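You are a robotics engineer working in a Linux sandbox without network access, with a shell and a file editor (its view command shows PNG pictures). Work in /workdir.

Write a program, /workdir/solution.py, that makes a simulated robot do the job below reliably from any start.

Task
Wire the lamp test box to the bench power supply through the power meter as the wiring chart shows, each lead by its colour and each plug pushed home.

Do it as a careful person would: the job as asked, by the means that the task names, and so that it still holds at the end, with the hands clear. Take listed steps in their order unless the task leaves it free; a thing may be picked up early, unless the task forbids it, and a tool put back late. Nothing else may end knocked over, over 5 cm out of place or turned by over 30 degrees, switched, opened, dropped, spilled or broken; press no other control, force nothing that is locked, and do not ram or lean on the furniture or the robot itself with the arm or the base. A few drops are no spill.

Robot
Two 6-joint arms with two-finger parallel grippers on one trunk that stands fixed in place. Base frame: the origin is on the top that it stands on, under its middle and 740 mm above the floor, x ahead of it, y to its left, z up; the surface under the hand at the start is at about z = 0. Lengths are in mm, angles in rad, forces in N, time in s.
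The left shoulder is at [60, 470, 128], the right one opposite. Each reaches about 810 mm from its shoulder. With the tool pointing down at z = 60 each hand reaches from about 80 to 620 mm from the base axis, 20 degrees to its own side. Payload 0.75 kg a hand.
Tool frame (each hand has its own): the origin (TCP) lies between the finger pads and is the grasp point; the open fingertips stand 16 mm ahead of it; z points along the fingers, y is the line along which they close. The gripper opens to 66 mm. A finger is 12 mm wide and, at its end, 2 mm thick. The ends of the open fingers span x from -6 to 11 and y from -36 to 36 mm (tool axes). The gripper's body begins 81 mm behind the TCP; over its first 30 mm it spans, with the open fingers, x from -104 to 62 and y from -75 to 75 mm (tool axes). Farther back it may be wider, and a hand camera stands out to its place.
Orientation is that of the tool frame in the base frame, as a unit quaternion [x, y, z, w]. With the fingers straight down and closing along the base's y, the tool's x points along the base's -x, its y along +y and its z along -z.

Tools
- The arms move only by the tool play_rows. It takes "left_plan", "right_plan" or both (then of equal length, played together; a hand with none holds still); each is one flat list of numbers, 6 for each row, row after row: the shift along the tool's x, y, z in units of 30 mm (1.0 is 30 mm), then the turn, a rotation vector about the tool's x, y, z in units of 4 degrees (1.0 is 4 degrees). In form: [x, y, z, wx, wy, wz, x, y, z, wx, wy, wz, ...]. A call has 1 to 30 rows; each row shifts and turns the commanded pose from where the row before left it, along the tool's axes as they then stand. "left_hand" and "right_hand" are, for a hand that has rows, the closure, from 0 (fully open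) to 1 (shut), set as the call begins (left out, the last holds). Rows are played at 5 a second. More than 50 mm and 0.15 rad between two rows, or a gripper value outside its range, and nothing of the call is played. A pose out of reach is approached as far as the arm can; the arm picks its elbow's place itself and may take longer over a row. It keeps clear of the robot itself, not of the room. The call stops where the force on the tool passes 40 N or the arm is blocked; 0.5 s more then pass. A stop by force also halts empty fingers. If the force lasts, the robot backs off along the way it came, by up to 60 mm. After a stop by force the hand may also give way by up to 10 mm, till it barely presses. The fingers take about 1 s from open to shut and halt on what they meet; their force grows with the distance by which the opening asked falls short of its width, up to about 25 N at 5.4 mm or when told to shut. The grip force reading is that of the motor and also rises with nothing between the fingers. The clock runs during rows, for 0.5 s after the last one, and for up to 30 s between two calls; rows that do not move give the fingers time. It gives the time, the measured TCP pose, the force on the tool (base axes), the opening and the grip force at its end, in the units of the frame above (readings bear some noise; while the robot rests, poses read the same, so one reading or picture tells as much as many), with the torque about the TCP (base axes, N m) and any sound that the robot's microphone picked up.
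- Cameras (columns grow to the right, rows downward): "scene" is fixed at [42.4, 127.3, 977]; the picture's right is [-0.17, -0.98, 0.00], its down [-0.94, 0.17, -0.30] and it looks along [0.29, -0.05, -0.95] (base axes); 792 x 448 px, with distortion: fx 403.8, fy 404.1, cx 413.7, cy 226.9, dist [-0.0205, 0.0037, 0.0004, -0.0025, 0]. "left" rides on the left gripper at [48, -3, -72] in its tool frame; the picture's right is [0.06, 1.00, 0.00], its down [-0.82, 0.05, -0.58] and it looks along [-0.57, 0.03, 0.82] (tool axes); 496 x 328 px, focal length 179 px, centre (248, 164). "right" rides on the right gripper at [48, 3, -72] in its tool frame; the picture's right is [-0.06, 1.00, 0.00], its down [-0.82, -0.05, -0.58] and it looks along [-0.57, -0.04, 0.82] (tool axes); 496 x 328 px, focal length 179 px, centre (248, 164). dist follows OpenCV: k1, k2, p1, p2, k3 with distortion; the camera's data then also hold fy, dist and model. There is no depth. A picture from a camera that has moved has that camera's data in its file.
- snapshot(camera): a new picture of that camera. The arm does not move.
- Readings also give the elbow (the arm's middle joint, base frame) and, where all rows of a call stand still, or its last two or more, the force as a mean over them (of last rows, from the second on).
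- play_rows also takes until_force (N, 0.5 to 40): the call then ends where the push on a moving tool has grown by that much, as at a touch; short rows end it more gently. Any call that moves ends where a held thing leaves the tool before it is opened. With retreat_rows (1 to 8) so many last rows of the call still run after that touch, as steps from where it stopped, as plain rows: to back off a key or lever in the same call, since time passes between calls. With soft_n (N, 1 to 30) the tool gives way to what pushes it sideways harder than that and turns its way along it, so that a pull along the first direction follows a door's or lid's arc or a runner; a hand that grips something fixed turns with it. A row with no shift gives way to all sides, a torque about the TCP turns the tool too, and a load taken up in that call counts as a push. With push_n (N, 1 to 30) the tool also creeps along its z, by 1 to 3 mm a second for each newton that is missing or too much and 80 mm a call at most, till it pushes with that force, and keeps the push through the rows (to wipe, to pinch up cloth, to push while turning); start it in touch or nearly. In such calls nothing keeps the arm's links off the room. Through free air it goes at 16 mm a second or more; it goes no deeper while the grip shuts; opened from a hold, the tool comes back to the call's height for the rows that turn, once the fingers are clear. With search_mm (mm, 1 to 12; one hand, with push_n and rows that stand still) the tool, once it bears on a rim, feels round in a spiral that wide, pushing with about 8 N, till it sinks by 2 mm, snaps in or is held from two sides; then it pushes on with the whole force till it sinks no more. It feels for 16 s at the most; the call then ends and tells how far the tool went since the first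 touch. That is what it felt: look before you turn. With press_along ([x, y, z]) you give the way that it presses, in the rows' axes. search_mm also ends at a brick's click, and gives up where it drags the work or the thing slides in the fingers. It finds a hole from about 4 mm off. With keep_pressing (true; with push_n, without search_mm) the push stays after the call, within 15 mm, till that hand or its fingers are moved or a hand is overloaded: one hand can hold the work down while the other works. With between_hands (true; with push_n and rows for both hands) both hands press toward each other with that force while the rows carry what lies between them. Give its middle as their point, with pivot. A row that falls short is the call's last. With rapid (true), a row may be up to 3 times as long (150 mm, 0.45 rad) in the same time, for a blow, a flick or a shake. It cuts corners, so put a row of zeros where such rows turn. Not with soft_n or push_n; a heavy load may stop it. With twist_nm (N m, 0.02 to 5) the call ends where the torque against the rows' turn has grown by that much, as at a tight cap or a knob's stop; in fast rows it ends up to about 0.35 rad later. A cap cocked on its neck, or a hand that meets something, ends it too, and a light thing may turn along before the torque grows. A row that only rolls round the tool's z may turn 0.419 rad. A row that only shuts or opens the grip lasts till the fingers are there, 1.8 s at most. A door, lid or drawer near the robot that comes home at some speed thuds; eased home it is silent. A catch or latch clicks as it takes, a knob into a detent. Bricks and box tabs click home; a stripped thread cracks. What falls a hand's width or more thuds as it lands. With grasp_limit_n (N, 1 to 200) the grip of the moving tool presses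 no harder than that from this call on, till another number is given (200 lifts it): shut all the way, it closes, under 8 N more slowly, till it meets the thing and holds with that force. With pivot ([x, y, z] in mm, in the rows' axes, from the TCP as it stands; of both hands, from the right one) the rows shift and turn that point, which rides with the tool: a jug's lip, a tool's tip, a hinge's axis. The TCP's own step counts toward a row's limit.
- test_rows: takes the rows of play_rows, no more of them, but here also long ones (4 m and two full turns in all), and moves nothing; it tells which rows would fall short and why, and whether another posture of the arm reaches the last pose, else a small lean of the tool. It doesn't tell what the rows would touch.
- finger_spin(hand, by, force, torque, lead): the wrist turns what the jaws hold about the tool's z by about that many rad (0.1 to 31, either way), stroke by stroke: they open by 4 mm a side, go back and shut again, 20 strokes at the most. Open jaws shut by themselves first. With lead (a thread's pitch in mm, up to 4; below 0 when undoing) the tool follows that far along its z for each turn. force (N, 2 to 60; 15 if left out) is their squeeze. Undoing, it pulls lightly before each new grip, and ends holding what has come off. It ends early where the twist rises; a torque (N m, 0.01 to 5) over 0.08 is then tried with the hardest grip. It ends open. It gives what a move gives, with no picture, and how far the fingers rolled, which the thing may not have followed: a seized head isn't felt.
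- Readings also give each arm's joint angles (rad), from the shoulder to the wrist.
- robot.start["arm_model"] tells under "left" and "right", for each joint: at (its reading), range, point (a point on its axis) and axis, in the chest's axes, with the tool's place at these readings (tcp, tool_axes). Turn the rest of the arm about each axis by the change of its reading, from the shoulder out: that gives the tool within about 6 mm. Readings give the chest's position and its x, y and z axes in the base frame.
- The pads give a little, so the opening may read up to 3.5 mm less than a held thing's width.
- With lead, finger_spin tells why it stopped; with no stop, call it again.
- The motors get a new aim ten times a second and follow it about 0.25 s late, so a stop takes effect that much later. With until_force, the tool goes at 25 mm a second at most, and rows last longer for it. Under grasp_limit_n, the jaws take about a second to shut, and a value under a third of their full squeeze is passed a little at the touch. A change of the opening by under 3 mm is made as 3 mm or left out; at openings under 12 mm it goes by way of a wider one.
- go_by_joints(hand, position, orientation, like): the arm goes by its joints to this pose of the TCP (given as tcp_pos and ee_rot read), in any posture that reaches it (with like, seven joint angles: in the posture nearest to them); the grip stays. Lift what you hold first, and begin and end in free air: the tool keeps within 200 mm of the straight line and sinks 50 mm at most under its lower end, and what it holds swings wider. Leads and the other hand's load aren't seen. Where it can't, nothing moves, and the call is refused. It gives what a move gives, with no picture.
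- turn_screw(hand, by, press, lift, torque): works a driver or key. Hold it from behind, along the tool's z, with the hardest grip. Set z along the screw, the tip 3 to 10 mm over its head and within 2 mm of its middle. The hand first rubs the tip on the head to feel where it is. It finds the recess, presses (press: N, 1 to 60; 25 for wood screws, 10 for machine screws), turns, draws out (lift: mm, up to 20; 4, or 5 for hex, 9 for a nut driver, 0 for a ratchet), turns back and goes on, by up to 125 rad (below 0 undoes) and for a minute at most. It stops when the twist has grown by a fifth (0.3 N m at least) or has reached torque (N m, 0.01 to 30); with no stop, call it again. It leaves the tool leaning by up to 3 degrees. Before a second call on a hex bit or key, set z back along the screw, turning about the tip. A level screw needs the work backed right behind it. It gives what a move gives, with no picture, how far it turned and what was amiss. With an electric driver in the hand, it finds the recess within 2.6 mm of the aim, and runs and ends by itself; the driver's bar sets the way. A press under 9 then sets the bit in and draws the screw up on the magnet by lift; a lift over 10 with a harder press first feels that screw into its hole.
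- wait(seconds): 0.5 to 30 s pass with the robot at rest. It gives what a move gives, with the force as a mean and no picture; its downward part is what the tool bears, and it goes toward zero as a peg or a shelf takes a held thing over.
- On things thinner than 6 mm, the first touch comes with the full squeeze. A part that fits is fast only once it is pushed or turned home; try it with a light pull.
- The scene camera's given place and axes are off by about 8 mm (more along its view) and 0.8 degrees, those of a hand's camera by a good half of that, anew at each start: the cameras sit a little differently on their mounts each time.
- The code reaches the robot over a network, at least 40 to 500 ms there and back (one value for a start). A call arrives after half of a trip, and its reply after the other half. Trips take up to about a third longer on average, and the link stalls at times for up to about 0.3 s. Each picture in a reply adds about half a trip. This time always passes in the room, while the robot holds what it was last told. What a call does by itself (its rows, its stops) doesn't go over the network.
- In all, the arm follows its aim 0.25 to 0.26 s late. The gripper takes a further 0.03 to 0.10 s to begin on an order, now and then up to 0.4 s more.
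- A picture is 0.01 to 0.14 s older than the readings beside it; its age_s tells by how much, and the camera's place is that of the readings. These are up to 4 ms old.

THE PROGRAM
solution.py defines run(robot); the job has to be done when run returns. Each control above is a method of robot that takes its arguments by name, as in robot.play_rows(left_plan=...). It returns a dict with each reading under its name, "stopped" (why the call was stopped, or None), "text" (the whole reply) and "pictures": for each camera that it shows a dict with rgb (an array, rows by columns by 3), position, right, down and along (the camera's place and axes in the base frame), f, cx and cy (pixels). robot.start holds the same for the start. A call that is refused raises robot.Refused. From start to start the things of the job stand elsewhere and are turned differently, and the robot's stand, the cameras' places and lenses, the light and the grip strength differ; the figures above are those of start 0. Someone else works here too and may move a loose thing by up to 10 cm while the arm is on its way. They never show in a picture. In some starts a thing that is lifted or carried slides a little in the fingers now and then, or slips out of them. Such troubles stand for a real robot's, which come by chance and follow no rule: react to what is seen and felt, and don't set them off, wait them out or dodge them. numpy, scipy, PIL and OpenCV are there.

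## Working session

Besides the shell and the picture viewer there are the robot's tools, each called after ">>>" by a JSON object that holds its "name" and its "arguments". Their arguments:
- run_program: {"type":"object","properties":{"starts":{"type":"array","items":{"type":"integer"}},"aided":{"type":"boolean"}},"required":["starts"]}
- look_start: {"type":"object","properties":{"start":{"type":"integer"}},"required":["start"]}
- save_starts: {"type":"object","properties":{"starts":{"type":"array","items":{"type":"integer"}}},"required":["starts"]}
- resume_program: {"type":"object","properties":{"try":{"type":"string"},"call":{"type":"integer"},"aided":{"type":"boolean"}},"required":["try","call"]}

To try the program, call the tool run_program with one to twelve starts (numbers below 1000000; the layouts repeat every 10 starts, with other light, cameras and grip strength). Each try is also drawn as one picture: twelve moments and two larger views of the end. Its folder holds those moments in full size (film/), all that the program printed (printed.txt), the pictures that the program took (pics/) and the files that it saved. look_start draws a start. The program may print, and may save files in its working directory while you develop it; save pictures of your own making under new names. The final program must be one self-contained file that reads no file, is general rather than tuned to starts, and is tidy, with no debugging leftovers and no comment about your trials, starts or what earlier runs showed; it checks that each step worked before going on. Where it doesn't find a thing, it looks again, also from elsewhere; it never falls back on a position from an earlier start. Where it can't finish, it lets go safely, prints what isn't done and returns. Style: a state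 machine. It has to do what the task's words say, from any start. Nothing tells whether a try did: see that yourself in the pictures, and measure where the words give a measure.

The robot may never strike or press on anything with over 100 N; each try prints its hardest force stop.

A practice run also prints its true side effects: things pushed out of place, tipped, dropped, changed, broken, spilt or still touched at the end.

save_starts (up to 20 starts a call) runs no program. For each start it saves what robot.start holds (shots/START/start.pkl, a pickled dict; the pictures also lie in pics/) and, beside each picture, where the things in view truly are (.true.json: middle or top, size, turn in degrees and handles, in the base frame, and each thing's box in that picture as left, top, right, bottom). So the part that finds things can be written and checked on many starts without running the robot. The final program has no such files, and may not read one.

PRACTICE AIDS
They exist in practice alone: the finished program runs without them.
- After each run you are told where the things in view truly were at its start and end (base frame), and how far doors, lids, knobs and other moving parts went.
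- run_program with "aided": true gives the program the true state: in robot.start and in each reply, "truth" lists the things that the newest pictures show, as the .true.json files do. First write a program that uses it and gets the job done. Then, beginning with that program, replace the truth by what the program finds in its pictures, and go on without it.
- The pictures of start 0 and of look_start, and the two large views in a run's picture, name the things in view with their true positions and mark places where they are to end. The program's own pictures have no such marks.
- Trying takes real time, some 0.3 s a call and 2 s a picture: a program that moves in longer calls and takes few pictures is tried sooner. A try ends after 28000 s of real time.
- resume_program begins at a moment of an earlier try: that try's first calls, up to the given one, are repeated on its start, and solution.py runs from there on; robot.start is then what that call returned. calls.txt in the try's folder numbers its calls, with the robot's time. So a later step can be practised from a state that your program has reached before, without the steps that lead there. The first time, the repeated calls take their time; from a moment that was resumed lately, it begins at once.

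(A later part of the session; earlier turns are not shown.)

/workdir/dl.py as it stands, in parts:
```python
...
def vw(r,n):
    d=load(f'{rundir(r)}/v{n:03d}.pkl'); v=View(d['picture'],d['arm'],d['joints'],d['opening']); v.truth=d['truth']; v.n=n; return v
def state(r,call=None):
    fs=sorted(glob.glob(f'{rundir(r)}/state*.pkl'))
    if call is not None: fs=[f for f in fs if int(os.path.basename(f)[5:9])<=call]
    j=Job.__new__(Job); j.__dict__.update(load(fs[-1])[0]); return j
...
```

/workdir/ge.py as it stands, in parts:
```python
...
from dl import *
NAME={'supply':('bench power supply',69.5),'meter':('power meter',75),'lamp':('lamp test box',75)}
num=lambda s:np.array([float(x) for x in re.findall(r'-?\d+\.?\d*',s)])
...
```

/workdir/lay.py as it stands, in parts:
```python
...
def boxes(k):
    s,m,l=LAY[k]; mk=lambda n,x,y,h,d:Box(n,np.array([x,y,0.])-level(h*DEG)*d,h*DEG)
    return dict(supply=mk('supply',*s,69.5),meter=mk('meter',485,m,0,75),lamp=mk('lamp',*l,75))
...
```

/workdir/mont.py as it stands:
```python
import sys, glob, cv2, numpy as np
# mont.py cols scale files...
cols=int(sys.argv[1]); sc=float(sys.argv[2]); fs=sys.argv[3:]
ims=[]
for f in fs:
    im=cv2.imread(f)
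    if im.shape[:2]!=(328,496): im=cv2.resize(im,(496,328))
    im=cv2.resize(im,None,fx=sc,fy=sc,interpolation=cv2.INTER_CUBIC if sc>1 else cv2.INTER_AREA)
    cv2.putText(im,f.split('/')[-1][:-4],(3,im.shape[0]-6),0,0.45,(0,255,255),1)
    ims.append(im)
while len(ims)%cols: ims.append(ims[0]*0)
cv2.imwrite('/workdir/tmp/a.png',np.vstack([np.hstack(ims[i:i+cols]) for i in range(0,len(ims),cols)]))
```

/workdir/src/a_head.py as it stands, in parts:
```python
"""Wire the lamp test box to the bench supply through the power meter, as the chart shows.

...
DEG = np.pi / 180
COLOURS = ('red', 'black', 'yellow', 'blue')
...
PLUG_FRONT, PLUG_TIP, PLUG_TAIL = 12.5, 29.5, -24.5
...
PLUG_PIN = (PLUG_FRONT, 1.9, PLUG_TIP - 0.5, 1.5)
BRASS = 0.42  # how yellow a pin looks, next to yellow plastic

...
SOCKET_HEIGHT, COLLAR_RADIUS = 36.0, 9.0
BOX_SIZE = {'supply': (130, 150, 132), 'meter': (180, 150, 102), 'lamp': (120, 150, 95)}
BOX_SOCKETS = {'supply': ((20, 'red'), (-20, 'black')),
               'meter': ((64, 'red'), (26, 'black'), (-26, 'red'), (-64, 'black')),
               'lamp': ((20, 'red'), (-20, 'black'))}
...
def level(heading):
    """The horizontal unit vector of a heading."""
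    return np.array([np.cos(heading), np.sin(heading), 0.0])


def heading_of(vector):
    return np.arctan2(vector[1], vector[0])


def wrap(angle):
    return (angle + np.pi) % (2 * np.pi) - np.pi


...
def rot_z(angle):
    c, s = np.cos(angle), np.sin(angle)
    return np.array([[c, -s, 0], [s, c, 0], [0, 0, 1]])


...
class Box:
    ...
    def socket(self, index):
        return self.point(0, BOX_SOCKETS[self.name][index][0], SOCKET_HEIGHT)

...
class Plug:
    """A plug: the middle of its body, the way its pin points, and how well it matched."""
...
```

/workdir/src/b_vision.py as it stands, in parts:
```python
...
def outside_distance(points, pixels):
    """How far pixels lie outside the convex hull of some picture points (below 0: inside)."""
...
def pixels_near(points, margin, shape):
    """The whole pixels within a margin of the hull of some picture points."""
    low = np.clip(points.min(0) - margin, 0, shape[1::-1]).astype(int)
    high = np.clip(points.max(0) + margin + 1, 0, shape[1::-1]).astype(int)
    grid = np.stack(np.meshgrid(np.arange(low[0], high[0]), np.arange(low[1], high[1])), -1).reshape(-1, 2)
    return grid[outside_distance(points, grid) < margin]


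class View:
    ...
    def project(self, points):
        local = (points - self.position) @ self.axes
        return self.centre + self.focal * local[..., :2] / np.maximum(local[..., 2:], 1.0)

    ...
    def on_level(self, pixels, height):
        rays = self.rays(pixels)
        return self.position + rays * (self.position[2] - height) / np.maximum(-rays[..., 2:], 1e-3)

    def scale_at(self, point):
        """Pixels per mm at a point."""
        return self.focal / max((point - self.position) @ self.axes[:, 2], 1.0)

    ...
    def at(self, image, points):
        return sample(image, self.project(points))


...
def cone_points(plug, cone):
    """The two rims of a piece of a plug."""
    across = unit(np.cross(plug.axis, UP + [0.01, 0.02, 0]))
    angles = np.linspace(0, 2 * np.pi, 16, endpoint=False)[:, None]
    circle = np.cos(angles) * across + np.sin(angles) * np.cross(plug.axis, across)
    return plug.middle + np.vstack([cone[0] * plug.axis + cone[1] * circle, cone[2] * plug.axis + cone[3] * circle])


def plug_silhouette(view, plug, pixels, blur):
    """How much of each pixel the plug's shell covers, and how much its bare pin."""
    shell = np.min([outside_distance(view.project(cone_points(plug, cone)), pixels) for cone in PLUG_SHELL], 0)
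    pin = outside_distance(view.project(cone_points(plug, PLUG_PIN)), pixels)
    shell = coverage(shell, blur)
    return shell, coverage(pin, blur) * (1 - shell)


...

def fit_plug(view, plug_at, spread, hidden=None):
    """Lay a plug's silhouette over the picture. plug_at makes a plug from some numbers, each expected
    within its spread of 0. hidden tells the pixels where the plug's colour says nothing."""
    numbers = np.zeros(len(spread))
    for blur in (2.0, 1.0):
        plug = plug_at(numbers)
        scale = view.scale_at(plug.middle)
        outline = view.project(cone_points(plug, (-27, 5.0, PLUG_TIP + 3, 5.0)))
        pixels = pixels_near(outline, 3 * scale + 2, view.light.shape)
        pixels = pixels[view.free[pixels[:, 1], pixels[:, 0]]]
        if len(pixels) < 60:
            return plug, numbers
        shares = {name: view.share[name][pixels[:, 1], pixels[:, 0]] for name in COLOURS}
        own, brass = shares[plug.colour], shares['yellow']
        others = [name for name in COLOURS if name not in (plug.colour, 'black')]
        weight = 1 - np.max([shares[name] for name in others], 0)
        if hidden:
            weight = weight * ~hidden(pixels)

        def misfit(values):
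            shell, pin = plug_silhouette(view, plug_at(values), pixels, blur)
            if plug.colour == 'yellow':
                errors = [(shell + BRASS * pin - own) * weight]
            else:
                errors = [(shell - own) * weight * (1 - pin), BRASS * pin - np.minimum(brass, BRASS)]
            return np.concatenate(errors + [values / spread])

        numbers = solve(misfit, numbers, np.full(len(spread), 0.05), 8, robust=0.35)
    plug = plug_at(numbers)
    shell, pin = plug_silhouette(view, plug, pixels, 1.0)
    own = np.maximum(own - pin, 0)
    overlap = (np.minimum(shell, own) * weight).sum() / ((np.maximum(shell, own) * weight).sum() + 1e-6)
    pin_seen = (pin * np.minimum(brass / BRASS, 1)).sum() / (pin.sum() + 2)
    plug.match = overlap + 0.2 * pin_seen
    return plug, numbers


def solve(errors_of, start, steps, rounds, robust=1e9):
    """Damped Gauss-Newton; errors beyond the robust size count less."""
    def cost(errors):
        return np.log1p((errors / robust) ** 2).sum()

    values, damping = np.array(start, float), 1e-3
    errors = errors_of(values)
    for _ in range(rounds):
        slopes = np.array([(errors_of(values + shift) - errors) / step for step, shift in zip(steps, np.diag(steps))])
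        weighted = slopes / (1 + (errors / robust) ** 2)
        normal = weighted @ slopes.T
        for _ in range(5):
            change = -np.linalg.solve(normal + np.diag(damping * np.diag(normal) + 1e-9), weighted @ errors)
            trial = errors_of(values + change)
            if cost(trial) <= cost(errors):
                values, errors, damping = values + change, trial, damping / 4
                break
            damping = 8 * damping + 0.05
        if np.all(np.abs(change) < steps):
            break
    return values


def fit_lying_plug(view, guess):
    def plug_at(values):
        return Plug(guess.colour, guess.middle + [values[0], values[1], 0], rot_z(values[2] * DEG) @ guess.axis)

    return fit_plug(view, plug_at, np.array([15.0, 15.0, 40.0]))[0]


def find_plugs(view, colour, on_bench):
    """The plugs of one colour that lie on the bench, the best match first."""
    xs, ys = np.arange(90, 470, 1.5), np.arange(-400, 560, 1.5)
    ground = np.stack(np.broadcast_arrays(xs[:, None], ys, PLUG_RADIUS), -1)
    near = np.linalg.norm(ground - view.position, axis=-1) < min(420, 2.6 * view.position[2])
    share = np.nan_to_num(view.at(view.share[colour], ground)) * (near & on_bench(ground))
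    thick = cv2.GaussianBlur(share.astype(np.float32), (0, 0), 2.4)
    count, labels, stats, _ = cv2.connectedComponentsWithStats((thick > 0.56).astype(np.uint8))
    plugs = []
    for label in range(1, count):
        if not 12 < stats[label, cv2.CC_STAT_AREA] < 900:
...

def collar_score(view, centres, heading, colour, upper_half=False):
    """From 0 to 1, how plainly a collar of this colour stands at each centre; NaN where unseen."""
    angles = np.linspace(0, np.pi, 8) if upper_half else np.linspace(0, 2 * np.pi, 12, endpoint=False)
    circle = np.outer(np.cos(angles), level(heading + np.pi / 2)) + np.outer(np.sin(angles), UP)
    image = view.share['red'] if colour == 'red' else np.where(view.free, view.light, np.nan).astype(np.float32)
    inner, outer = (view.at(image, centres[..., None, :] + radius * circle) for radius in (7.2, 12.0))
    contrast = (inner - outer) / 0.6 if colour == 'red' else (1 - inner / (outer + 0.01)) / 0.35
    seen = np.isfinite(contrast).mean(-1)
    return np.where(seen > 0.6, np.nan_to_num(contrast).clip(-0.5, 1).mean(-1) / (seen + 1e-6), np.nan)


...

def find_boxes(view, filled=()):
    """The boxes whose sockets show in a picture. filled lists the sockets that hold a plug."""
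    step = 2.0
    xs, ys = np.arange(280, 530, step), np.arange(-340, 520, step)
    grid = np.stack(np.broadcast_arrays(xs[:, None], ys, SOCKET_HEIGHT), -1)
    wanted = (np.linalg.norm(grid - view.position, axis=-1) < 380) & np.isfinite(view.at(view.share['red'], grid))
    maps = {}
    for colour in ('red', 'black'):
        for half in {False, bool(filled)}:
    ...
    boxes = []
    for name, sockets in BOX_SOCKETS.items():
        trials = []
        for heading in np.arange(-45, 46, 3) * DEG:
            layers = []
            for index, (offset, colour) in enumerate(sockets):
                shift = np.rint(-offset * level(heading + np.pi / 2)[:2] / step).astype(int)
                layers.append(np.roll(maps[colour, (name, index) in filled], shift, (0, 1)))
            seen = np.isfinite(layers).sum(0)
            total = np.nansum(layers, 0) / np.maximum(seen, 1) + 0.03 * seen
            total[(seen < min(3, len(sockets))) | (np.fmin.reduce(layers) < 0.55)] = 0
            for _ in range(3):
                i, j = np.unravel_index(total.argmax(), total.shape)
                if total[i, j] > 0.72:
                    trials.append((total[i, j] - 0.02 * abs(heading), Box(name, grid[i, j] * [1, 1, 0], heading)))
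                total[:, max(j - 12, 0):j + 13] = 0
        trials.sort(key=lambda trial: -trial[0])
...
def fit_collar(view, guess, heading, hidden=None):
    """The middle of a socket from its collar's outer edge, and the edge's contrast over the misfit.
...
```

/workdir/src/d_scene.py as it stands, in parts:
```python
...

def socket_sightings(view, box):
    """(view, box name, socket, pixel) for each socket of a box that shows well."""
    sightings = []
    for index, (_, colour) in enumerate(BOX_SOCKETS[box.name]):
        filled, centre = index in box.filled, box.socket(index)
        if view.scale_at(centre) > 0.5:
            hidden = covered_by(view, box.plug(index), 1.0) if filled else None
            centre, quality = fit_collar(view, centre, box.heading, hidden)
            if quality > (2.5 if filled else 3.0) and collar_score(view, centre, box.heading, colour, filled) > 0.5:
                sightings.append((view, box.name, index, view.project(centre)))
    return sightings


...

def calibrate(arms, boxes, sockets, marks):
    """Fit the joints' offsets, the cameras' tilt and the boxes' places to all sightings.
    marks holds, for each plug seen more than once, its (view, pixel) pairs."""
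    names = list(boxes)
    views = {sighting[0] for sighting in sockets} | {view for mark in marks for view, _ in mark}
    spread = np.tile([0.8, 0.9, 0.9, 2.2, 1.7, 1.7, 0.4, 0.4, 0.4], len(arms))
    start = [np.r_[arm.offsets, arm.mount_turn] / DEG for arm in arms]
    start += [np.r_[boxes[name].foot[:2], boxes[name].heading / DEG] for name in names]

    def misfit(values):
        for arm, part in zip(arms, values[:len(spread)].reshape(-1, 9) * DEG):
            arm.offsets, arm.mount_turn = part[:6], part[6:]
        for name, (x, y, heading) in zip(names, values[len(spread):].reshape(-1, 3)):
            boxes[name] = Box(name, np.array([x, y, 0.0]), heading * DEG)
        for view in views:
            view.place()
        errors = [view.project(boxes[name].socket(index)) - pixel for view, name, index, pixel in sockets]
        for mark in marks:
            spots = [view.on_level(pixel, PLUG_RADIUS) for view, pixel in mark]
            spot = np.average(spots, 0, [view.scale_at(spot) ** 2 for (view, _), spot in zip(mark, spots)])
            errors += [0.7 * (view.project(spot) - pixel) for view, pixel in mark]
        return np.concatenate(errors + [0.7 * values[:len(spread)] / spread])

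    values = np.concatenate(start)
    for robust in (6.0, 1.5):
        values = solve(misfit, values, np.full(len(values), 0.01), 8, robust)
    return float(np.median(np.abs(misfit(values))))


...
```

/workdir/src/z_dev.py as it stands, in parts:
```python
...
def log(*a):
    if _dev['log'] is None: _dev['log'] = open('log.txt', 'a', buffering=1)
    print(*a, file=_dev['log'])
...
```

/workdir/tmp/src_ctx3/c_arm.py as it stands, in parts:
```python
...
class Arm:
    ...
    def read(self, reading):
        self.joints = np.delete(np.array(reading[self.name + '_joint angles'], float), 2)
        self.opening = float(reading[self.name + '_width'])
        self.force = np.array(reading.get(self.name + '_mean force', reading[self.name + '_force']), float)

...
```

View /workdir/tmp/a.png

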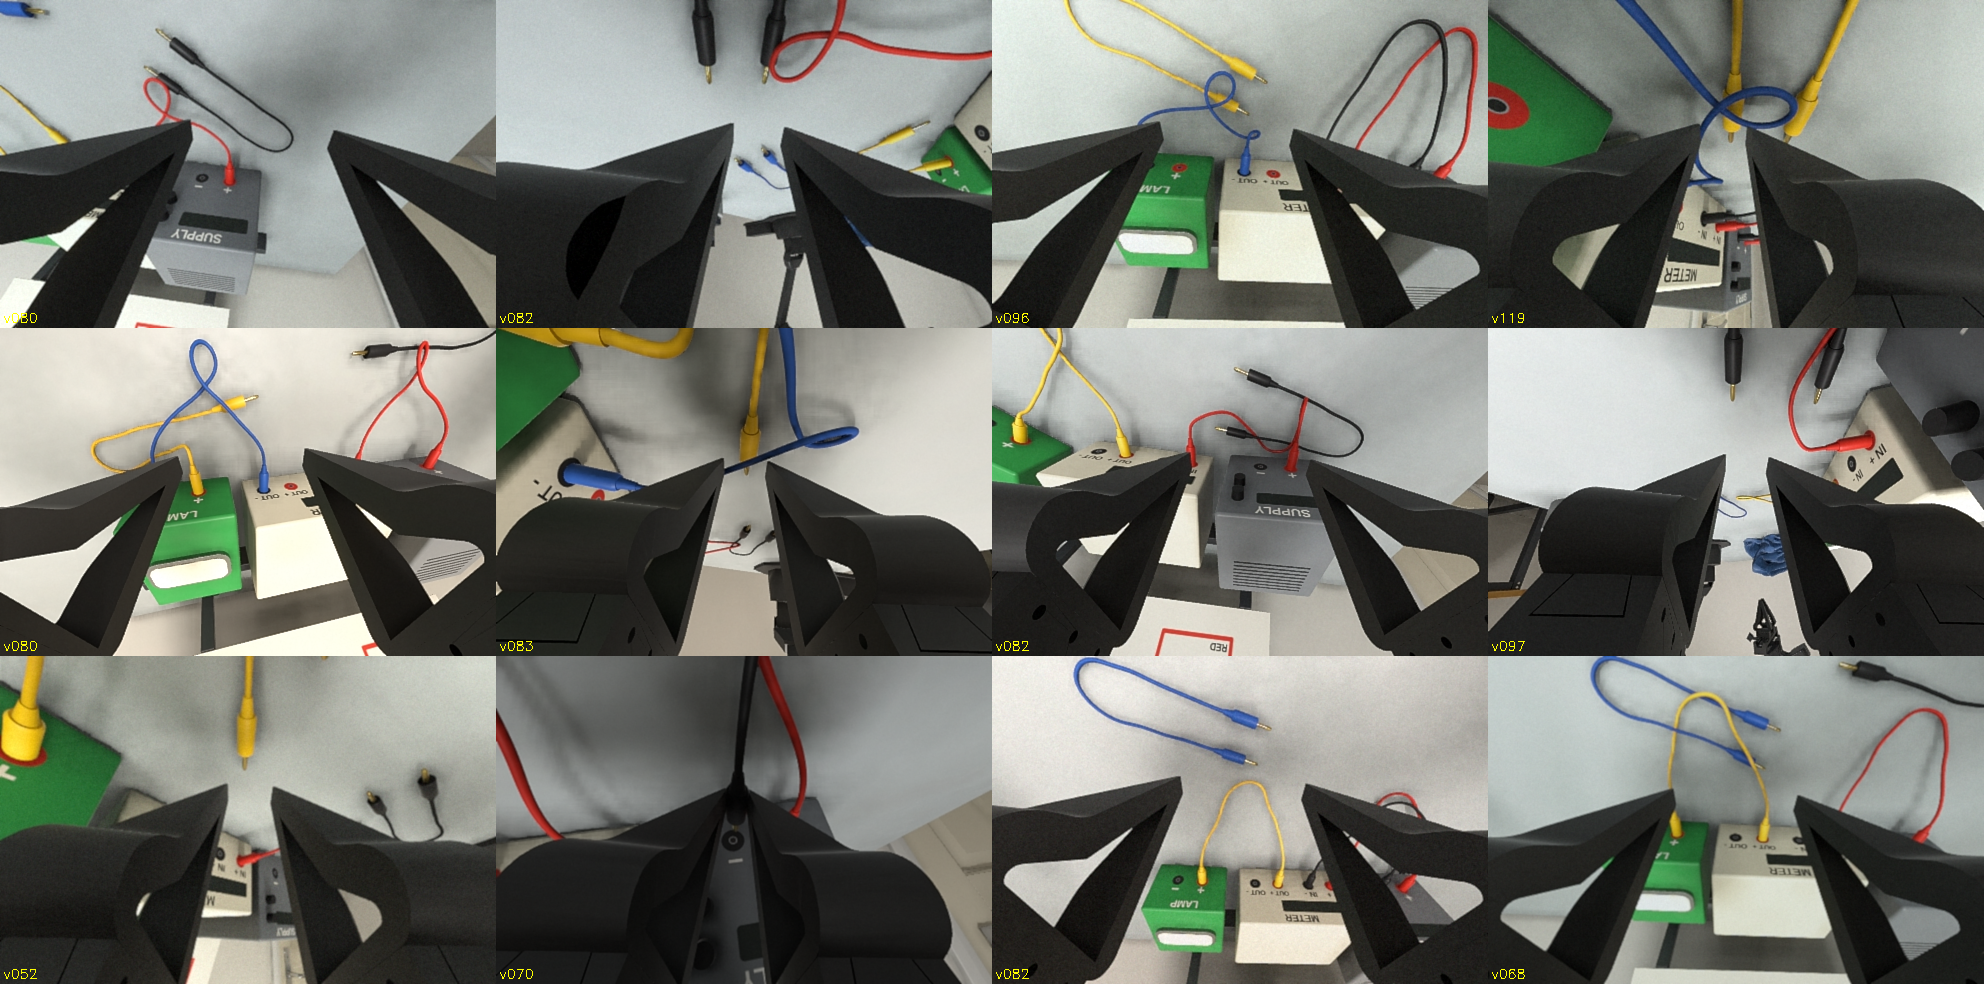

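```bash
cd /workdir && cp -r src tmp/src_ctx4a && cat dl.py && grep -h "fit_box\|^      \* \|== check_box\|== check_work" runs/021_start13/log.txt | sed -n '/call 325/,+14p'; for s in 10 22 14 16 18 13 11 15 17 19; do echo -n "$s: "; sed -n '/== check_work/,$p' runs/021_start$s/log.txt | grep -o "v[0-9][0-9][0-9]\|check_work call [0-9]*" | tr '\n' ' '; echo; done
```

```text
"""load dumps of a run with the current source"""
import sys,types,pickle,glob,os
src=''.join(open(f).read() for f in sorted(glob.glob('/workdir/src/[a-y]_*.py')))
src+='\ndef log(*a): print(*a) if VERBOSE[0] else None\nVERBOSE=[1]\n'
S=types.ModuleType('S'); sys.modules['S']=S; exec(compile(src,'S','exec'),S.__dict__)
globals().update({k:v for k,v in S.__dict__.items() if not k.startswith('__')})
np.set_printoptions(suppress=True,linewidth=200,legacy='1.25')
class U(pickle.Unpickler):
    def find_class(s,m,n):
        return getattr(S,n) if n in ('Arm','Body','Box','Plug','Grip','Move','View') else super().find_class(m,n)
def load(f): return U(open(f,'rb')).load()
def rundir(r): return glob.glob(f'/workdir/runs/{r}*')[0] if not str(r).startswith('/') else r
def vw(r,n):
    d=load(f'{rundir(r)}/v{n:03d}.pkl'); v=View(d['picture'],d['arm'],d['joints'],d['opening']); v.truth=d['truth']; v.n=n; return v
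def state(r,call=None):
    fs=sorted(glob.glob(f'{rundir(r)}/state*.pkl'))
    if call is not None: fs=[f for f in fs if int(os.path.basename(f)[5:9])<=call]
    j=Job.__new__(Job); j.__dict__.update(load(fs[-1])[0]); return j
def crop(view, plug, socket=None, k=5):
    u = view.project(plug.middle + 14 * plug.axis)
    M = np.array([[k, 0, 130 - k * u[0]], [0, k, 200 - k * u[1]]])
    im = cv2.warpAffine((255 * (view.rgb[:, :, ::-1] / 255) ** .7).astype(np.uint8), M, (260, 380), flags=cv2.INTER_CUBIC)
    def draw(P, c):
        for p in P: cv2.circle(im, tuple(np.rint(((p - u) * k + [130, 200]) * 4).astype(int).tolist()), 3, c, -1, cv2.LINE_AA, 2)
    for cone in (PLUG_SHELL[0], PLUG_SHELL[1], PLUG_PIN):
        P = view.project(cone_points(plug, cone)); draw(P[cv2.convexHull(P.astype(np.float32), returnPoints=False).ravel()], (0, 255, 0))
    cv2.putText(im, f'v{view.n:03d}', (4, 370), 0, .6, (255, 0, 255), 1)
    return im
def sheet(ims,cols=6):
    ims=list(ims)
    while len(ims)%cols: ims.append(ims[0]*0)
    cv2.imwrite('/workdir/tmp/a.png',np.vstack([np.hstack(ims[i:i+cols]) for i in range(0,len(ims),cols)]))
def sg(g): return (g.middle @ tool_axes(0, g.tilt).T).round(1), round(g.tilt / DEG, 1), round(g.swing / DEG, 1)
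LAY={0:((479,270,0),100,(446,-70,-3)),1:((479,320,0),150,(475,-17,-1)),2:((479,220,0),50,(476,-125,-3)),3:((479,320,0),150,(485,-15,0)),4:((468,227,-1),50,(485,-115,0)),5:((442,273,0),100,(485,-65,0)),9:((466,231,6),50,(443,-154,-27))}
def layboxes(k):
    s,m,l=LAY[k]; mk=lambda n,x,y,h,d:Box(n,np.array([x,y,0.])-level(h*DEG)*d,h*DEG)
    return dict(supply=mk('supply',*s,69.5),meter=mk('meter',485,m,0,75),lamp=mk('lamp',*l,75))
== check_box call 325 t 522.8 real 567
      * 328 v097 right
      * 330 v098 right
      * 332 v099 right
      * 334 v100 right
      * 336 v101 right
      * 338 v102 right
      * 343 v103 left
== check_box call 343 t 552.2 real 589
      * 346 v104 right
      * 348 v105 right
      * 350 v106 right
      * 352 v107 right
      * 354 v108 right
      * 356 v109 right
10: check_work call 350 v109 v110 v111 v112 v113 v114 
22: check_work call 389 v120 v121 v122 v123 v124 v125 
14: check_work call 344 v109 v110 v111 v112 v113 v114 
16: check_work call 418 v127 v128 v129 v130 v131 v132 
18: check_work call 368 v115 v116 v117 v118 v119 v120 
13: check_work call 526 v159 v160 v161 v162 v163 v164 
11: check_work call 407 v128 v129 v130 v131 v132 v133 
15: check_work call 448 v146 v147 v148 v149 v150 v151 
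17: check_work call 543 v157 v158 v159 v160 v161 v162 
19: check_work call 417 v156 v157 v158 v159 v160 v161 
```

```bash
cd /workdir && python mont.py 4 1 runs/021_start10/v1{09,10,13,14}.png runs/021_start16/v1{27,28,29,30}.png runs/021_start13/v{097,161,163,164}.png
```

```text
(no output)
```

View /workdir/tmp/a.png

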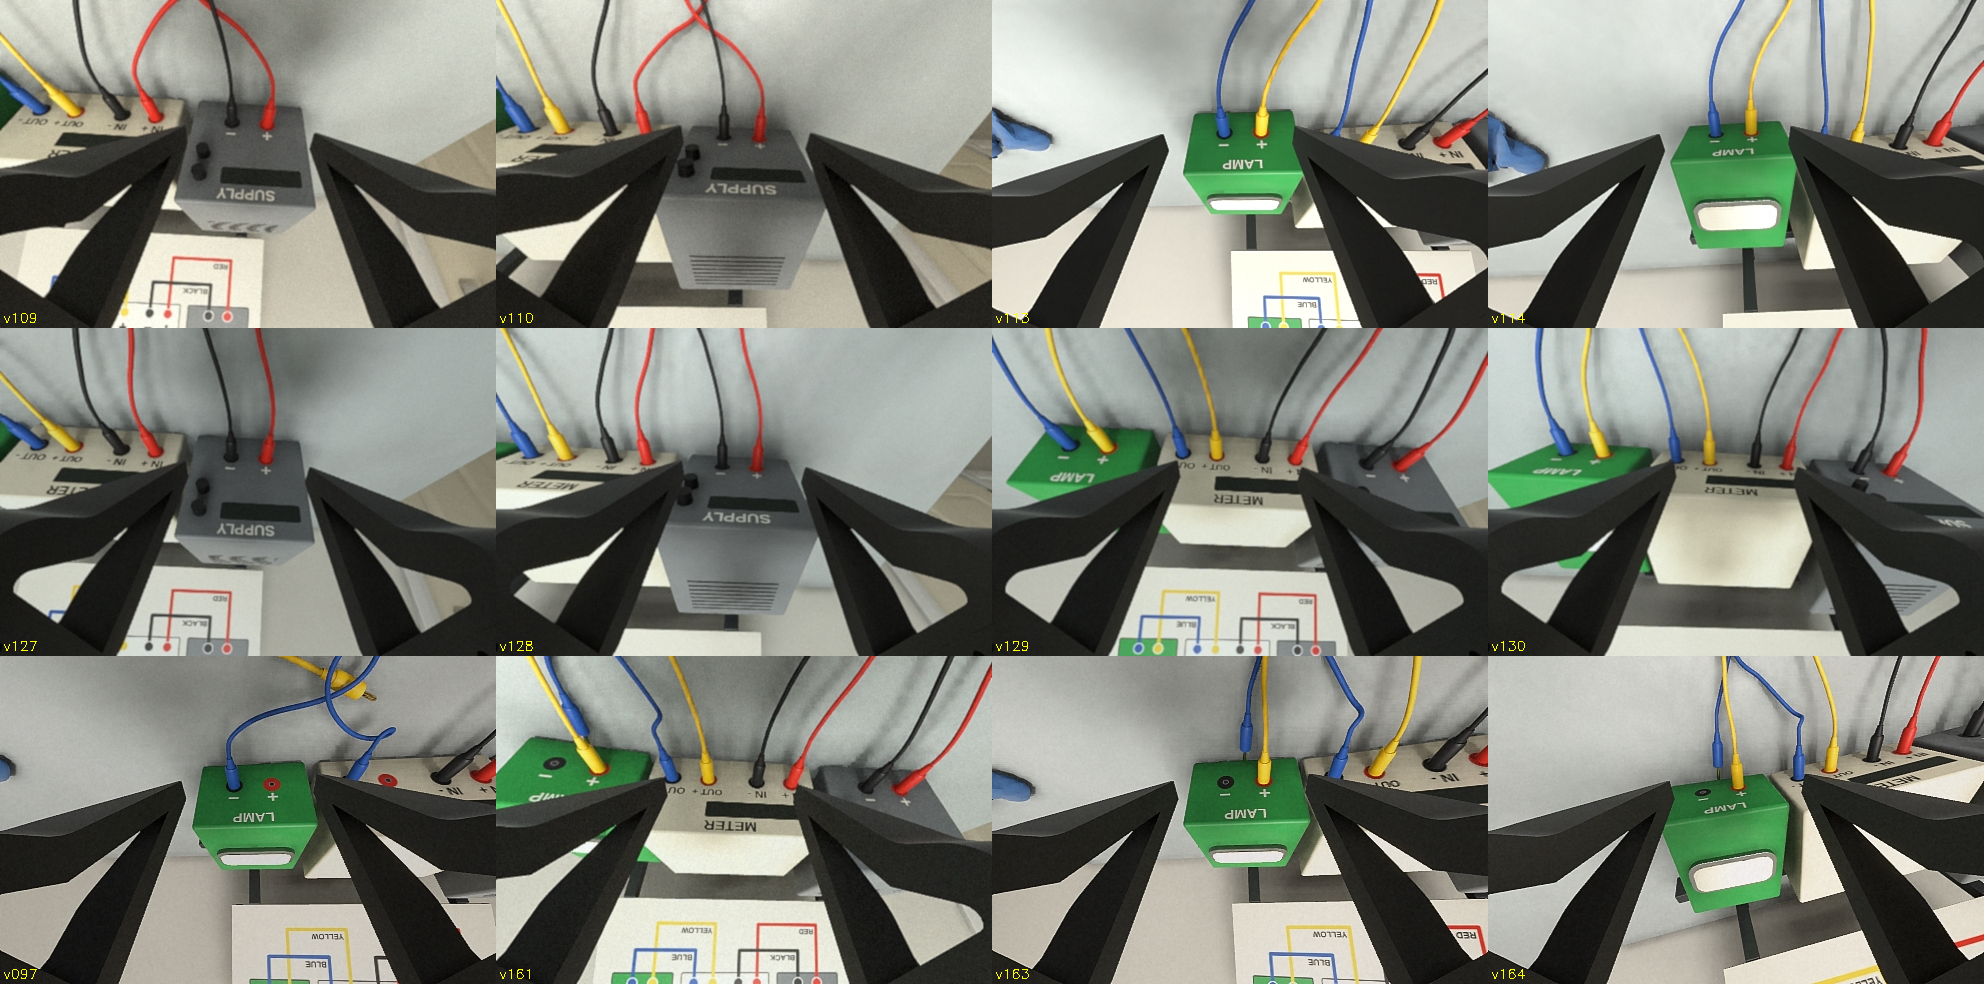

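```bash
cd /workdir && python - <<'E'
import re
p='src/b_vision.py'; s=open(p).read()
old=s[s.index('def fit_plug('):s.index('def solve(')]
new='''def fit_plug(view, plug_at, spread, hidden=None):
    """Lay a plug's silhouette over the picture. plug_at makes a plug from some numbers, each expected
    within its spread of 0. hidden tells the pixels where the plug's colour says nothing."""
    numbers = np.zeros(len(spread))
    for blur in (2.0, 1.0):
        plug = plug_at(numbers)
        outline = view.project(cone_points(plug, (-27, 5.0, PLUG_TIP + 3, 5.0)))
        pixels = pixels_near(outline, 3 * view.scale_at(plug.middle) + 2, view.light.shape)
        pixels = pixels[view.free[pixels[:, 1], pixels[:, 0]]]
        if hidden:
            pixels = pixels[~hidden(pixels)]
        if len(pixels) < 60:
            return plug
        shares = {name: view.share[name][pixels[:, 1], pixels[:, 0]] for name in COLOURS}
        own, brass = shares[plug.colour], shares['yellow']
        weight = 1 - np.max([shares[name] for name in COLOURS if name not in (plug.colour, 'black')], 0)

        def misfit(values):
            shell, pin = plug_silhouette(view, plug_at(values), pixels, blur)
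            if plug.colour == 'yellow':
                errors = [(shell + BRASS * pin - own) * weight]
            else:
                errors = [(shell - own) * weight * (1 - pin), BRASS * pin - np.minimum(brass, BRASS)]
            return np.concatenate(errors + [values / spread])

        numbers = solve(misfit, numbers, np.full(len(spread), 0.05), 8, robust=0.35)
    plug = plug_at(numbers)
    shell, pin = plug_silhouette(view, plug, pixels, 1.0)
    own = np.maximum(own - pin, 0)
    overlap = (np.minimum(shell, own) * weight).sum() / ((np.maximum(shell, own) * weight).sum() + 3)
    pin_seen = (pin * np.minimum(brass / BRASS, 1)).sum() / (pin.sum() + 2)
    plug.match = overlap + 0.2 * pin_seen
    return plug


'''
s=s.replace(old,new)
s=s.replace('''    return fit_plug(view, plug_at, np.array([15.0, 15.0, 40.0]))[0]
''','''    return fit_plug(view, plug_at, np.array([15.0, 15.0, 40.0]))


def fit_seated_plug(view, box, index):
    """A plug that should stand in a socket, from the part of it that shows in front of the collar."""
    guess = box.plug(index)

    def plug_at(values):
        return Plug(guess.colour, guess.middle + rot_z(box.heading) @ [values[0], values[1], 0], guess.axis)

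    behind = view.project(cone_points(guess, (PLUG_FRONT - 2, COLLAR_RADIUS + 2, PLUG_TIP + 8, COLLAR_RADIUS + 2)))
    return fit_plug(view, plug_at, np.array([15.0, 15.0]), lambda pixels: outside_distance(behind, pixels) < 0)
''')
open(p,'w').write(s)
E
cat > t20.py <<'E'
from dl import *
ims=[]
for r,n0 in (('021_start10',109),('021_start22',120),('021_start14',109),('021_start16',127),('021_start18',115),('021_start13',159),('021_start11',128)):
    j=state(r)
    for k,box in enumerate(j.boxes.values()):
        out=''
        for d in (0,1):
            v=vw(r,n0+2*k+d)
            for i in sorted(box.filled):
                p=fit_seated_plug(v,box,i); e=(p.middle-box.plug(i).middle)@rot_z(box.heading)
                out+=f' {p.colour[:3]} {e[0]:5.1f} {e[1]:4.1f} {p.match:.2f}'
            out+=' |'
        print(r[-2:],box.name[0],out)
E
python t20.py
```

```text
10 s  red  -2.4 -0.7 0.78 bla  -0.3  0.1 0.66 | red  -1.8  1.2 0.85 bla   1.1  2.0 0.71 |
10 m  red  -2.0  0.6 0.85 bla  -2.0 -0.5 0.73 yel  -3.2 -0.3 0.79 blu  -2.3 -0.6 0.87 | red  -2.3 -0.0 0.89 bla  -0.9 -0.2 0.83 yel  -2.5 -0.1 0.84 blu  -2.7 -0.1 0.87 |
10 l  yel  -2.8  0.1 0.73 blu  -2.6 -0.1 0.75 | yel  -1.1  1.1 0.84 blu  -1.3  0.7 0.84 |
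22 s  red  -2.0 -1.5 0.78 bla  -1.5 -0.5 0.67 | red  -0.2 -1.5 0.86 bla   1.9 -1.2 0.71 |
22 m  red  -2.3  0.2 0.82 bla  -3.2 -0.9 0.72 yel  -3.6 -1.4 0.79 blu  -1.5 -1.9 0.85 | red  -1.9 -0.7 0.88 bla  -0.6 -1.5 0.81 yel  -2.2 -2.3 0.84 blu  -2.1 -2.9 0.89 |
22 l  yel  -3.7  0.5 0.74 blu  -3.0 -0.1 0.73 | yel  -0.4  1.6 0.85 blu  -0.4  1.0 0.84 |
14 s  red  -3.4 -0.5 0.78 bla  -2.5 -0.0 0.62 | red  -3.3  0.0 0.86 bla  -0.4  0.4 0.73 |
14 m  red  -2.5  2.2 0.84 bla  -1.9  1.5 0.74 yel  -3.3  1.4 0.77 blu  -0.0  1.1 0.84 | red  -2.4  1.6 0.88 bla  -0.9  1.4 0.79 yel  -1.9  1.0 0.83 blu  -1.2  0.6 0.88 |
14 l  yel  -2.8 -0.7 0.70 blu  -3.1 -0.6 0.73 | yel  -0.1 -0.8 0.82 blu  -0.1 -0.9 0.84 |
16 s  red  -4.0 -0.6 0.79 bla  -3.3  0.3 0.65 | red  -2.7  0.0 0.86 bla   0.5  0.6 0.73 |
16 m  red  -2.9  0.5 0.85 bla  -3.4  0.0 0.75 yel  -4.4  0.3 0.78 blu  -2.0  0.4 0.83 | red  -1.7 -0.0 0.87 bla  -0.1 -0.2 0.83 yel  -1.2 -0.4 0.84 blu  -0.8 -0.4 0.87 |
16 l  yel  -5.8  0.0 0.71 blu  -5.2 -0.4 0.75 | yel  -1.9  2.3 0.84 blu  -1.3  1.7 0.84 |
18 s  red  -3.2  0.9 0.78 bla  -2.4  1.4 0.63 | red  -1.7  0.6 0.86 bla   0.8  0.9 0.71 |
18 m  red  -2.4  0.6 0.83 bla  -2.0  0.2 0.74 yel  -4.2  0.1 0.79 blu  -1.6  0.3 0.85 | red  -0.9  0.8 0.89 bla  -0.7  0.7 0.81 yel  -1.5  0.5 0.83 blu  -1.7  0.8 0.87 |
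18 l  yel  -2.3 -0.5 0.72 blu  -1.6 -1.0 0.75 | yel  -0.2 -0.6 0.85 blu   0.1 -0.9 0.86 |
13 s  red  -1.5 -1.7 0.79 bla  -0.3 -1.1 0.68 | red   0.0 -1.7 0.86 bla   2.3 -1.5 0.70 |
13 m  red  -2.7  1.6 0.85 bla  -2.9  1.0 0.74 yel  -2.9  1.1 0.80 blu  -1.4  0.5 0.86 | red  -2.4  1.0 0.88 bla  -1.6  0.8 0.82 yel  -2.2  0.6 0.84 blu  -1.8  0.2 0.87 |
13 l  yel  -2.9 -0.7 0.74 blu  27.2 -0.1 0.06 | yel  -2.6  0.6 0.83 blu  29.0  0.0 0.10 |
11 s  red  -5.0  1.1 0.79 bla  -4.3  1.3 0.64 | red  -4.2  2.1 0.86 bla  -2.0  2.3 0.69 |
11 m  red  -1.2  0.1 0.82 bla  -2.1 -0.8 0.70 blu  -0.9 -0.7 0.84 | red  -0.8  0.5 0.87 bla   0.2  0.1 0.80 blu  -0.6  0.2 0.88 |
11 l  yel  30.1 -0.3 0.00 blu  25.8 -0.1 0.06 | yel  28.4 -0.0 0.00 blu  28.1 -0.2 0.13 |
```

```bash
cd /workdir && python - <<'E'
from dl import *
j=state('021_start11'); print(j.boxes['lamp'])
for n in (45,80,104,126,132):
    v=vw('021_start11',n); print(n,[(t['name'][:6],t['centre'],t.get('yaw')) for t in v.truth if 'lamp' in t['name']])
E
python mont.py 2 1 runs/021_start11/v13{2,3}.png
```

```text
Box(name='lamp', foot=array([397.99024183, -22.71503641,   0.        ]), heading=-0.031803480461700916, filled={1: 'blue', 0: 'yellow'})
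45 [('lamp t', [475.0, -17.0, 48.0], -91.0)]
80 [('lamp t', [475.0, -17.0, 48.0], -91.0)]
104 [('lamp t', [475.0, -17.0, 48.0], -91.0)]
126 [('lamp t', [474.0, -10.0, 48.0], -99.0)]
132 [('lamp t', [474.0, -10.0, 48.0], -99.0)]
```

View /workdir/tmp/a.png

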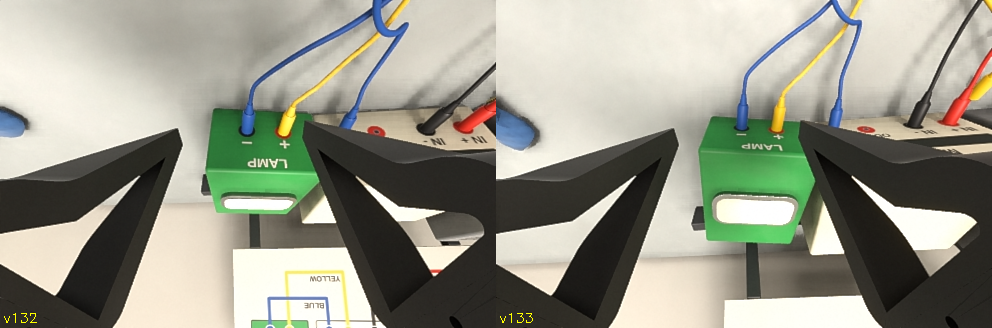

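```bash
cd /workdir && python - <<'E'
p='src/b_vision.py'; s=open(p).read()
s=s.replace('''        return Plug(guess.colour, guess.middle + rot_z(box.heading) @ [values[0], values[1], 0], guess.axis)
''','''        return Plug(guess.colour, guess.middle + [values[0], values[1], 0], rot_z(values[2] * DEG) @ guess.axis)
''').replace("np.array([15.0, 15.0]), lambda","np.array([15.0, 15.0, 20.0]), lambda")
old=s[s.index('def collar_score('):s.index('    circle = np.outer(np.cos(angles), level(heading + np.pi / 2))')]
s=s.replace(old,'''def collar_score(view, centres, heading, colour):
    """From 0 to 1, how plainly a collar of this colour stands at each centre; NaN where unseen."""
    angles = np.linspace(0, 2 * np.pi, 12, endpoint=False)
''')
old=s[s.index('def find_boxes('):s.index('            seen = np.isfinite(layers).sum(0)')]
s=s.replace(old,'''def find_boxes(view, seated=None):
    """The boxes whose sockets show in a picture. seated gives the plugs that are home, by their terminals."""
    step, seated = 2.0, seated or {}
    xs, ys = np.arange(250, 540, step), np.arange(-340, 520, step)
    grid = np.stack(np.broadcast_arrays(xs[:, None], ys, SOCKET_HEIGHT), -1)
    wanted = (np.linalg.norm(grid - view.position, axis=-1) < 380) & np.isfinite(view.at(view.share['red'], grid))
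    collars = {}
    for colour in ('red', 'black'):
        scores = np.full(wanted.shape, np.nan, np.float32)
        scores[wanted] = np.fmax(*[collar_score(view, grid[wanted], h * DEG, colour) for h in (-15, 15)])
        collars[colour] = np.where(np.isnan(scores), np.nan, cv2.dilate(np.nan_to_num(scores), np.ones((3, 3))))
    bodies = {}
    for colour in {plug.colour for plug in seated.values()}:
        share = np.nan_to_num(view.at(view.share[colour], grid))
        bodies[colour] = np.where(wanted, cv2.dilate(cv2.GaussianBlur(share, (0, 0), 1.8), np.ones((3, 3))), np.nan)

    def shifted(scores, heading, inward, left):
        return np.roll(scores, np.rint(-(rot_z(heading) @ [inward, left, 0])[:2] / step).astype(int), (0, 1))

    boxes = []
    for name, sockets in BOX_SOCKETS.items():
        trials = []
        for heading in np.arange(-45, 46, 3) * DEG:
            layers = []
            for index, (offset, colour) in enumerate(sockets):
                layer = shifted(collars[colour], heading, 0, offset)
                if (name, index) in seated:
                    body = [shifted(bodies[seated[name, index].colour], heading, inward, offset) for inward in (-10, -22, -32)]
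                    layer = np.fmax(layer, 0.5 * body[0] + 0.4 * body[1] + 0.3 * body[2])
                layers.append(layer)
''')
open(p,'w').write(s)
p='src/d_scene.py'; s=open(p).read()
old=s[s.index('def socket_sightings('):s.index('def calibrate(')]
s=s.replace(old,'''def sight_collar(view, box, index):
    """The pixel of an empty socket's middle; None if it doesn't show well near where it should."""
    if view.scale_at(box.socket(index)) < 0.5:
        return None
    centre, quality = fit_collar(view, box.socket(index), box.heading)
    plain = quality > 3.0 and collar_score(view, centre, box.heading, BOX_SOCKETS[box.name][index][1]) > 0.5
    return view.project(centre) if plain else None


def socket_sightings(view, box):
    """(view, box name, socket, pixel) for each socket of a box that shows well."""
    pixels = [sight_collar(view, box, index) for index in range(len(BOX_SOCKETS[box.name]))]
    return [(view, box.name, index, pixel) for index, pixel in enumerate(pixels) if pixel is not None]


def socket_marks(view, box):
    """For each socket that shows, its place and the plug that stands in it (None: it is empty)."""
    marks = {}
    for index in range(len(BOX_SOCKETS[box.name])):
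        plug = fit_seated_plug(view, box, index) if index in box.filled else None
        if plug and plug.match > 0.52 and np.linalg.norm(plug.middle - box.plug(index).middle) < 14:
            marks[index] = plug.middle + SEATED_NOSE * plug.axis, plug
        elif (pixel := sight_collar(view, box, index)) is not None:
            marks[index] = view.on_level(pixel, SOCKET_HEIGHT), None
    return marks


def fit_box(view, guess):
    """The box laid over its sockets in a picture, and their marks; None if too few show near the guess."""
    def box_at(values):
        return replace(guess, foot=guess.foot + [values[0], values[1], 0], heading=guess.heading + values[2] * DEG)

    def misfit(values):
        box = box_at(values)
        errors = [(place - box.socket(index))[:2] / (1.5 if plug else 0.7) for index, (place, plug) in marks.items()]
        turns = [wrap(heading_of(plug.axis) - box.heading) / (2 * DEG) for _, plug in marks.values() if plug]
        return np.concatenate(errors + [turns, values / [40, 40, turning]])

    values = np.zeros(3)
    for _ in range(3):
        marks = socket_marks(view, box_at(values))
        if not marks:
            return None
        for turning in (1.0, 20.0):
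            values = solve(misfit, values, np.full(3, 0.02), 8, robust=2.0)
            if np.abs(misfit(values)).max() < 2.2:
                break
    box = box_at(values)
    agreeing = sum(np.linalg.norm(place - box.socket(index)) < 3.5 for index, (place, _) in marks.items())
    log('fit_box', box.name, len(marks), agreeing, values.round(1), np.abs(misfit(values)).max().round(1))  #D
    enough = agreeing > len(BOX_SOCKETS[box.name]) / 2 or (agreeing > 0 and np.linalg.norm(values) < 5)
    return (box, marks) if enough else None


''')
open(p,'w').write(s)
p='src/a_head.py'; s=open(p).read()
s=s.replace("BRASS = 0.42","SEATED_NOSE = 14.5  # from the middle of a seated plug's outline to the panel\nBRASS = 0.42")
open(p,'w').write(s)
E
cat > t21.py <<'E'
from dl import *
import re,time
VERBOSE[0]=0
def true_box(v,name):
    t=[t for t in v.truth if {'supply':'power supply','meter':'power meter','lamp':'lamp test'}[name] in t['name']][0]
    h=(t['yaw']+90)*DEG; return np.array([*t['centre'][:2],0])-level(h)*(69.5 if name=='supply' else 75),h
rows=[]
for d in sorted(glob.glob('runs/021*')):
    r=d[5:]; L=open(d+'/log.txt').read().splitlines(); cases=[]
    for i,l in enumerate(L):
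        if l.startswith('== check_box'): cases.append((int(l.split()[3]),int(next(x for x in L[i:] if x.startswith('      * ')).split()[2][1:]),None))
        if l.startswith('== check_work'):
            n=int(next(x for x in L[i:] if x.startswith('      * ')).split()[2][1:]); cases+=[(int(l.split()[3]),n+2*k,nm) for k,nm in enumerate(BOX_SIZE)]
    for call,n,nm in cases[::2]:
        j=state(r,call); box=j.boxes[nm or j.move.terminal[0]]; v=vw(r,n); T,h=true_box(v,box.name)
        a=fit_box(v,box); others=[replace(f,filled=box.filled) for f in find_boxes(v,j.body.seated()) if f.name==box.name]
        b=fit_box(v,others[0]) if others else None
        f=lambda x:np.r_[(x[0].foot-T)[:2],(x[0].heading-h)/DEG] if x else np.full(3,np.nan)
        rows.append((f(a),f(b),len(box.filled)))
        lost=[i for i in box.filled if a and i in a[1] and a[1][i][1] is None]
        if not a or not b or abs(f(a)[2])>2.5 or abs(f(b)[2])>4 or lost: print(r[-2:],n,box.name,len(box.filled),f(a).round(1),f(b).round(1),len(others),lost)
for k in (0,1):
    for fl in (0,1):
        A=np.array([r[k] for r in rows if (r[2]>0)==fl]); print(k,fl,len(A),np.nanmean(A,0).round(1),np.nanstd(A,0).round(1))
E
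time python t21.py
```

```text
Traceback (most recent call last):
  File "/workdir/t21.py", line 15, in <module>
    j=state(r,call); box=j.boxes[nm or j.move.terminal[0]]; v=vw(r,n); T,h=true_box(v,box.name)
                                       ^^^^^^^^^^^^^^^
AttributeError: 'NoneType' object has no attribute 'terminal'

real	0m0.391s
user	0m0.492s
sys	0m0.045s
```

```bash
cd /workdir && sed -i "s|j=state(r,call); box|j=Job.__new__(Job); j.__dict__.update(load(f'{d}/state{call:04d}_check_{\"work\" if nm else \"box\"}.pkl')[0]); box|" t21.py && time python t21.py
```

```text
14 109 supply 2 [-4.1  2.   0.5] [nan nan nan] 1 []
19 113 lamp 1 [nan nan nan] [-4.   0.6  3. ] 1 []
19 131 lamp 1 [nan nan nan] [-3.6  1.   3. ] 1 []
19 143 lamp 1 [nan nan nan] [-3.6  0.7  3.4] 1 []
19 156 supply 1 [-4.1 -0.4  2.4] [nan nan nan] 1 []
19 160 lamp 1 [nan nan nan] [-4.   0.3  4. ] 1 []
22 120 supply 2 [-4.5  7.5  0.7] [nan nan nan] 1 []
0 0 26 [-0.1 -0.6 -0.4] [3.  2.8 0.9]
0 1 52 [-0.9 -0.7  0.1] [3.1 3.2 0.8]
1 0 26 [-0.1 -0.6  0.2] [3.  2.8 0.6]
1 1 52 [-1.  -0.8  0.7] [3.1 3.  1.4]
real	0m41.189s
user	0m39.163s
sys	0m2.166s
```

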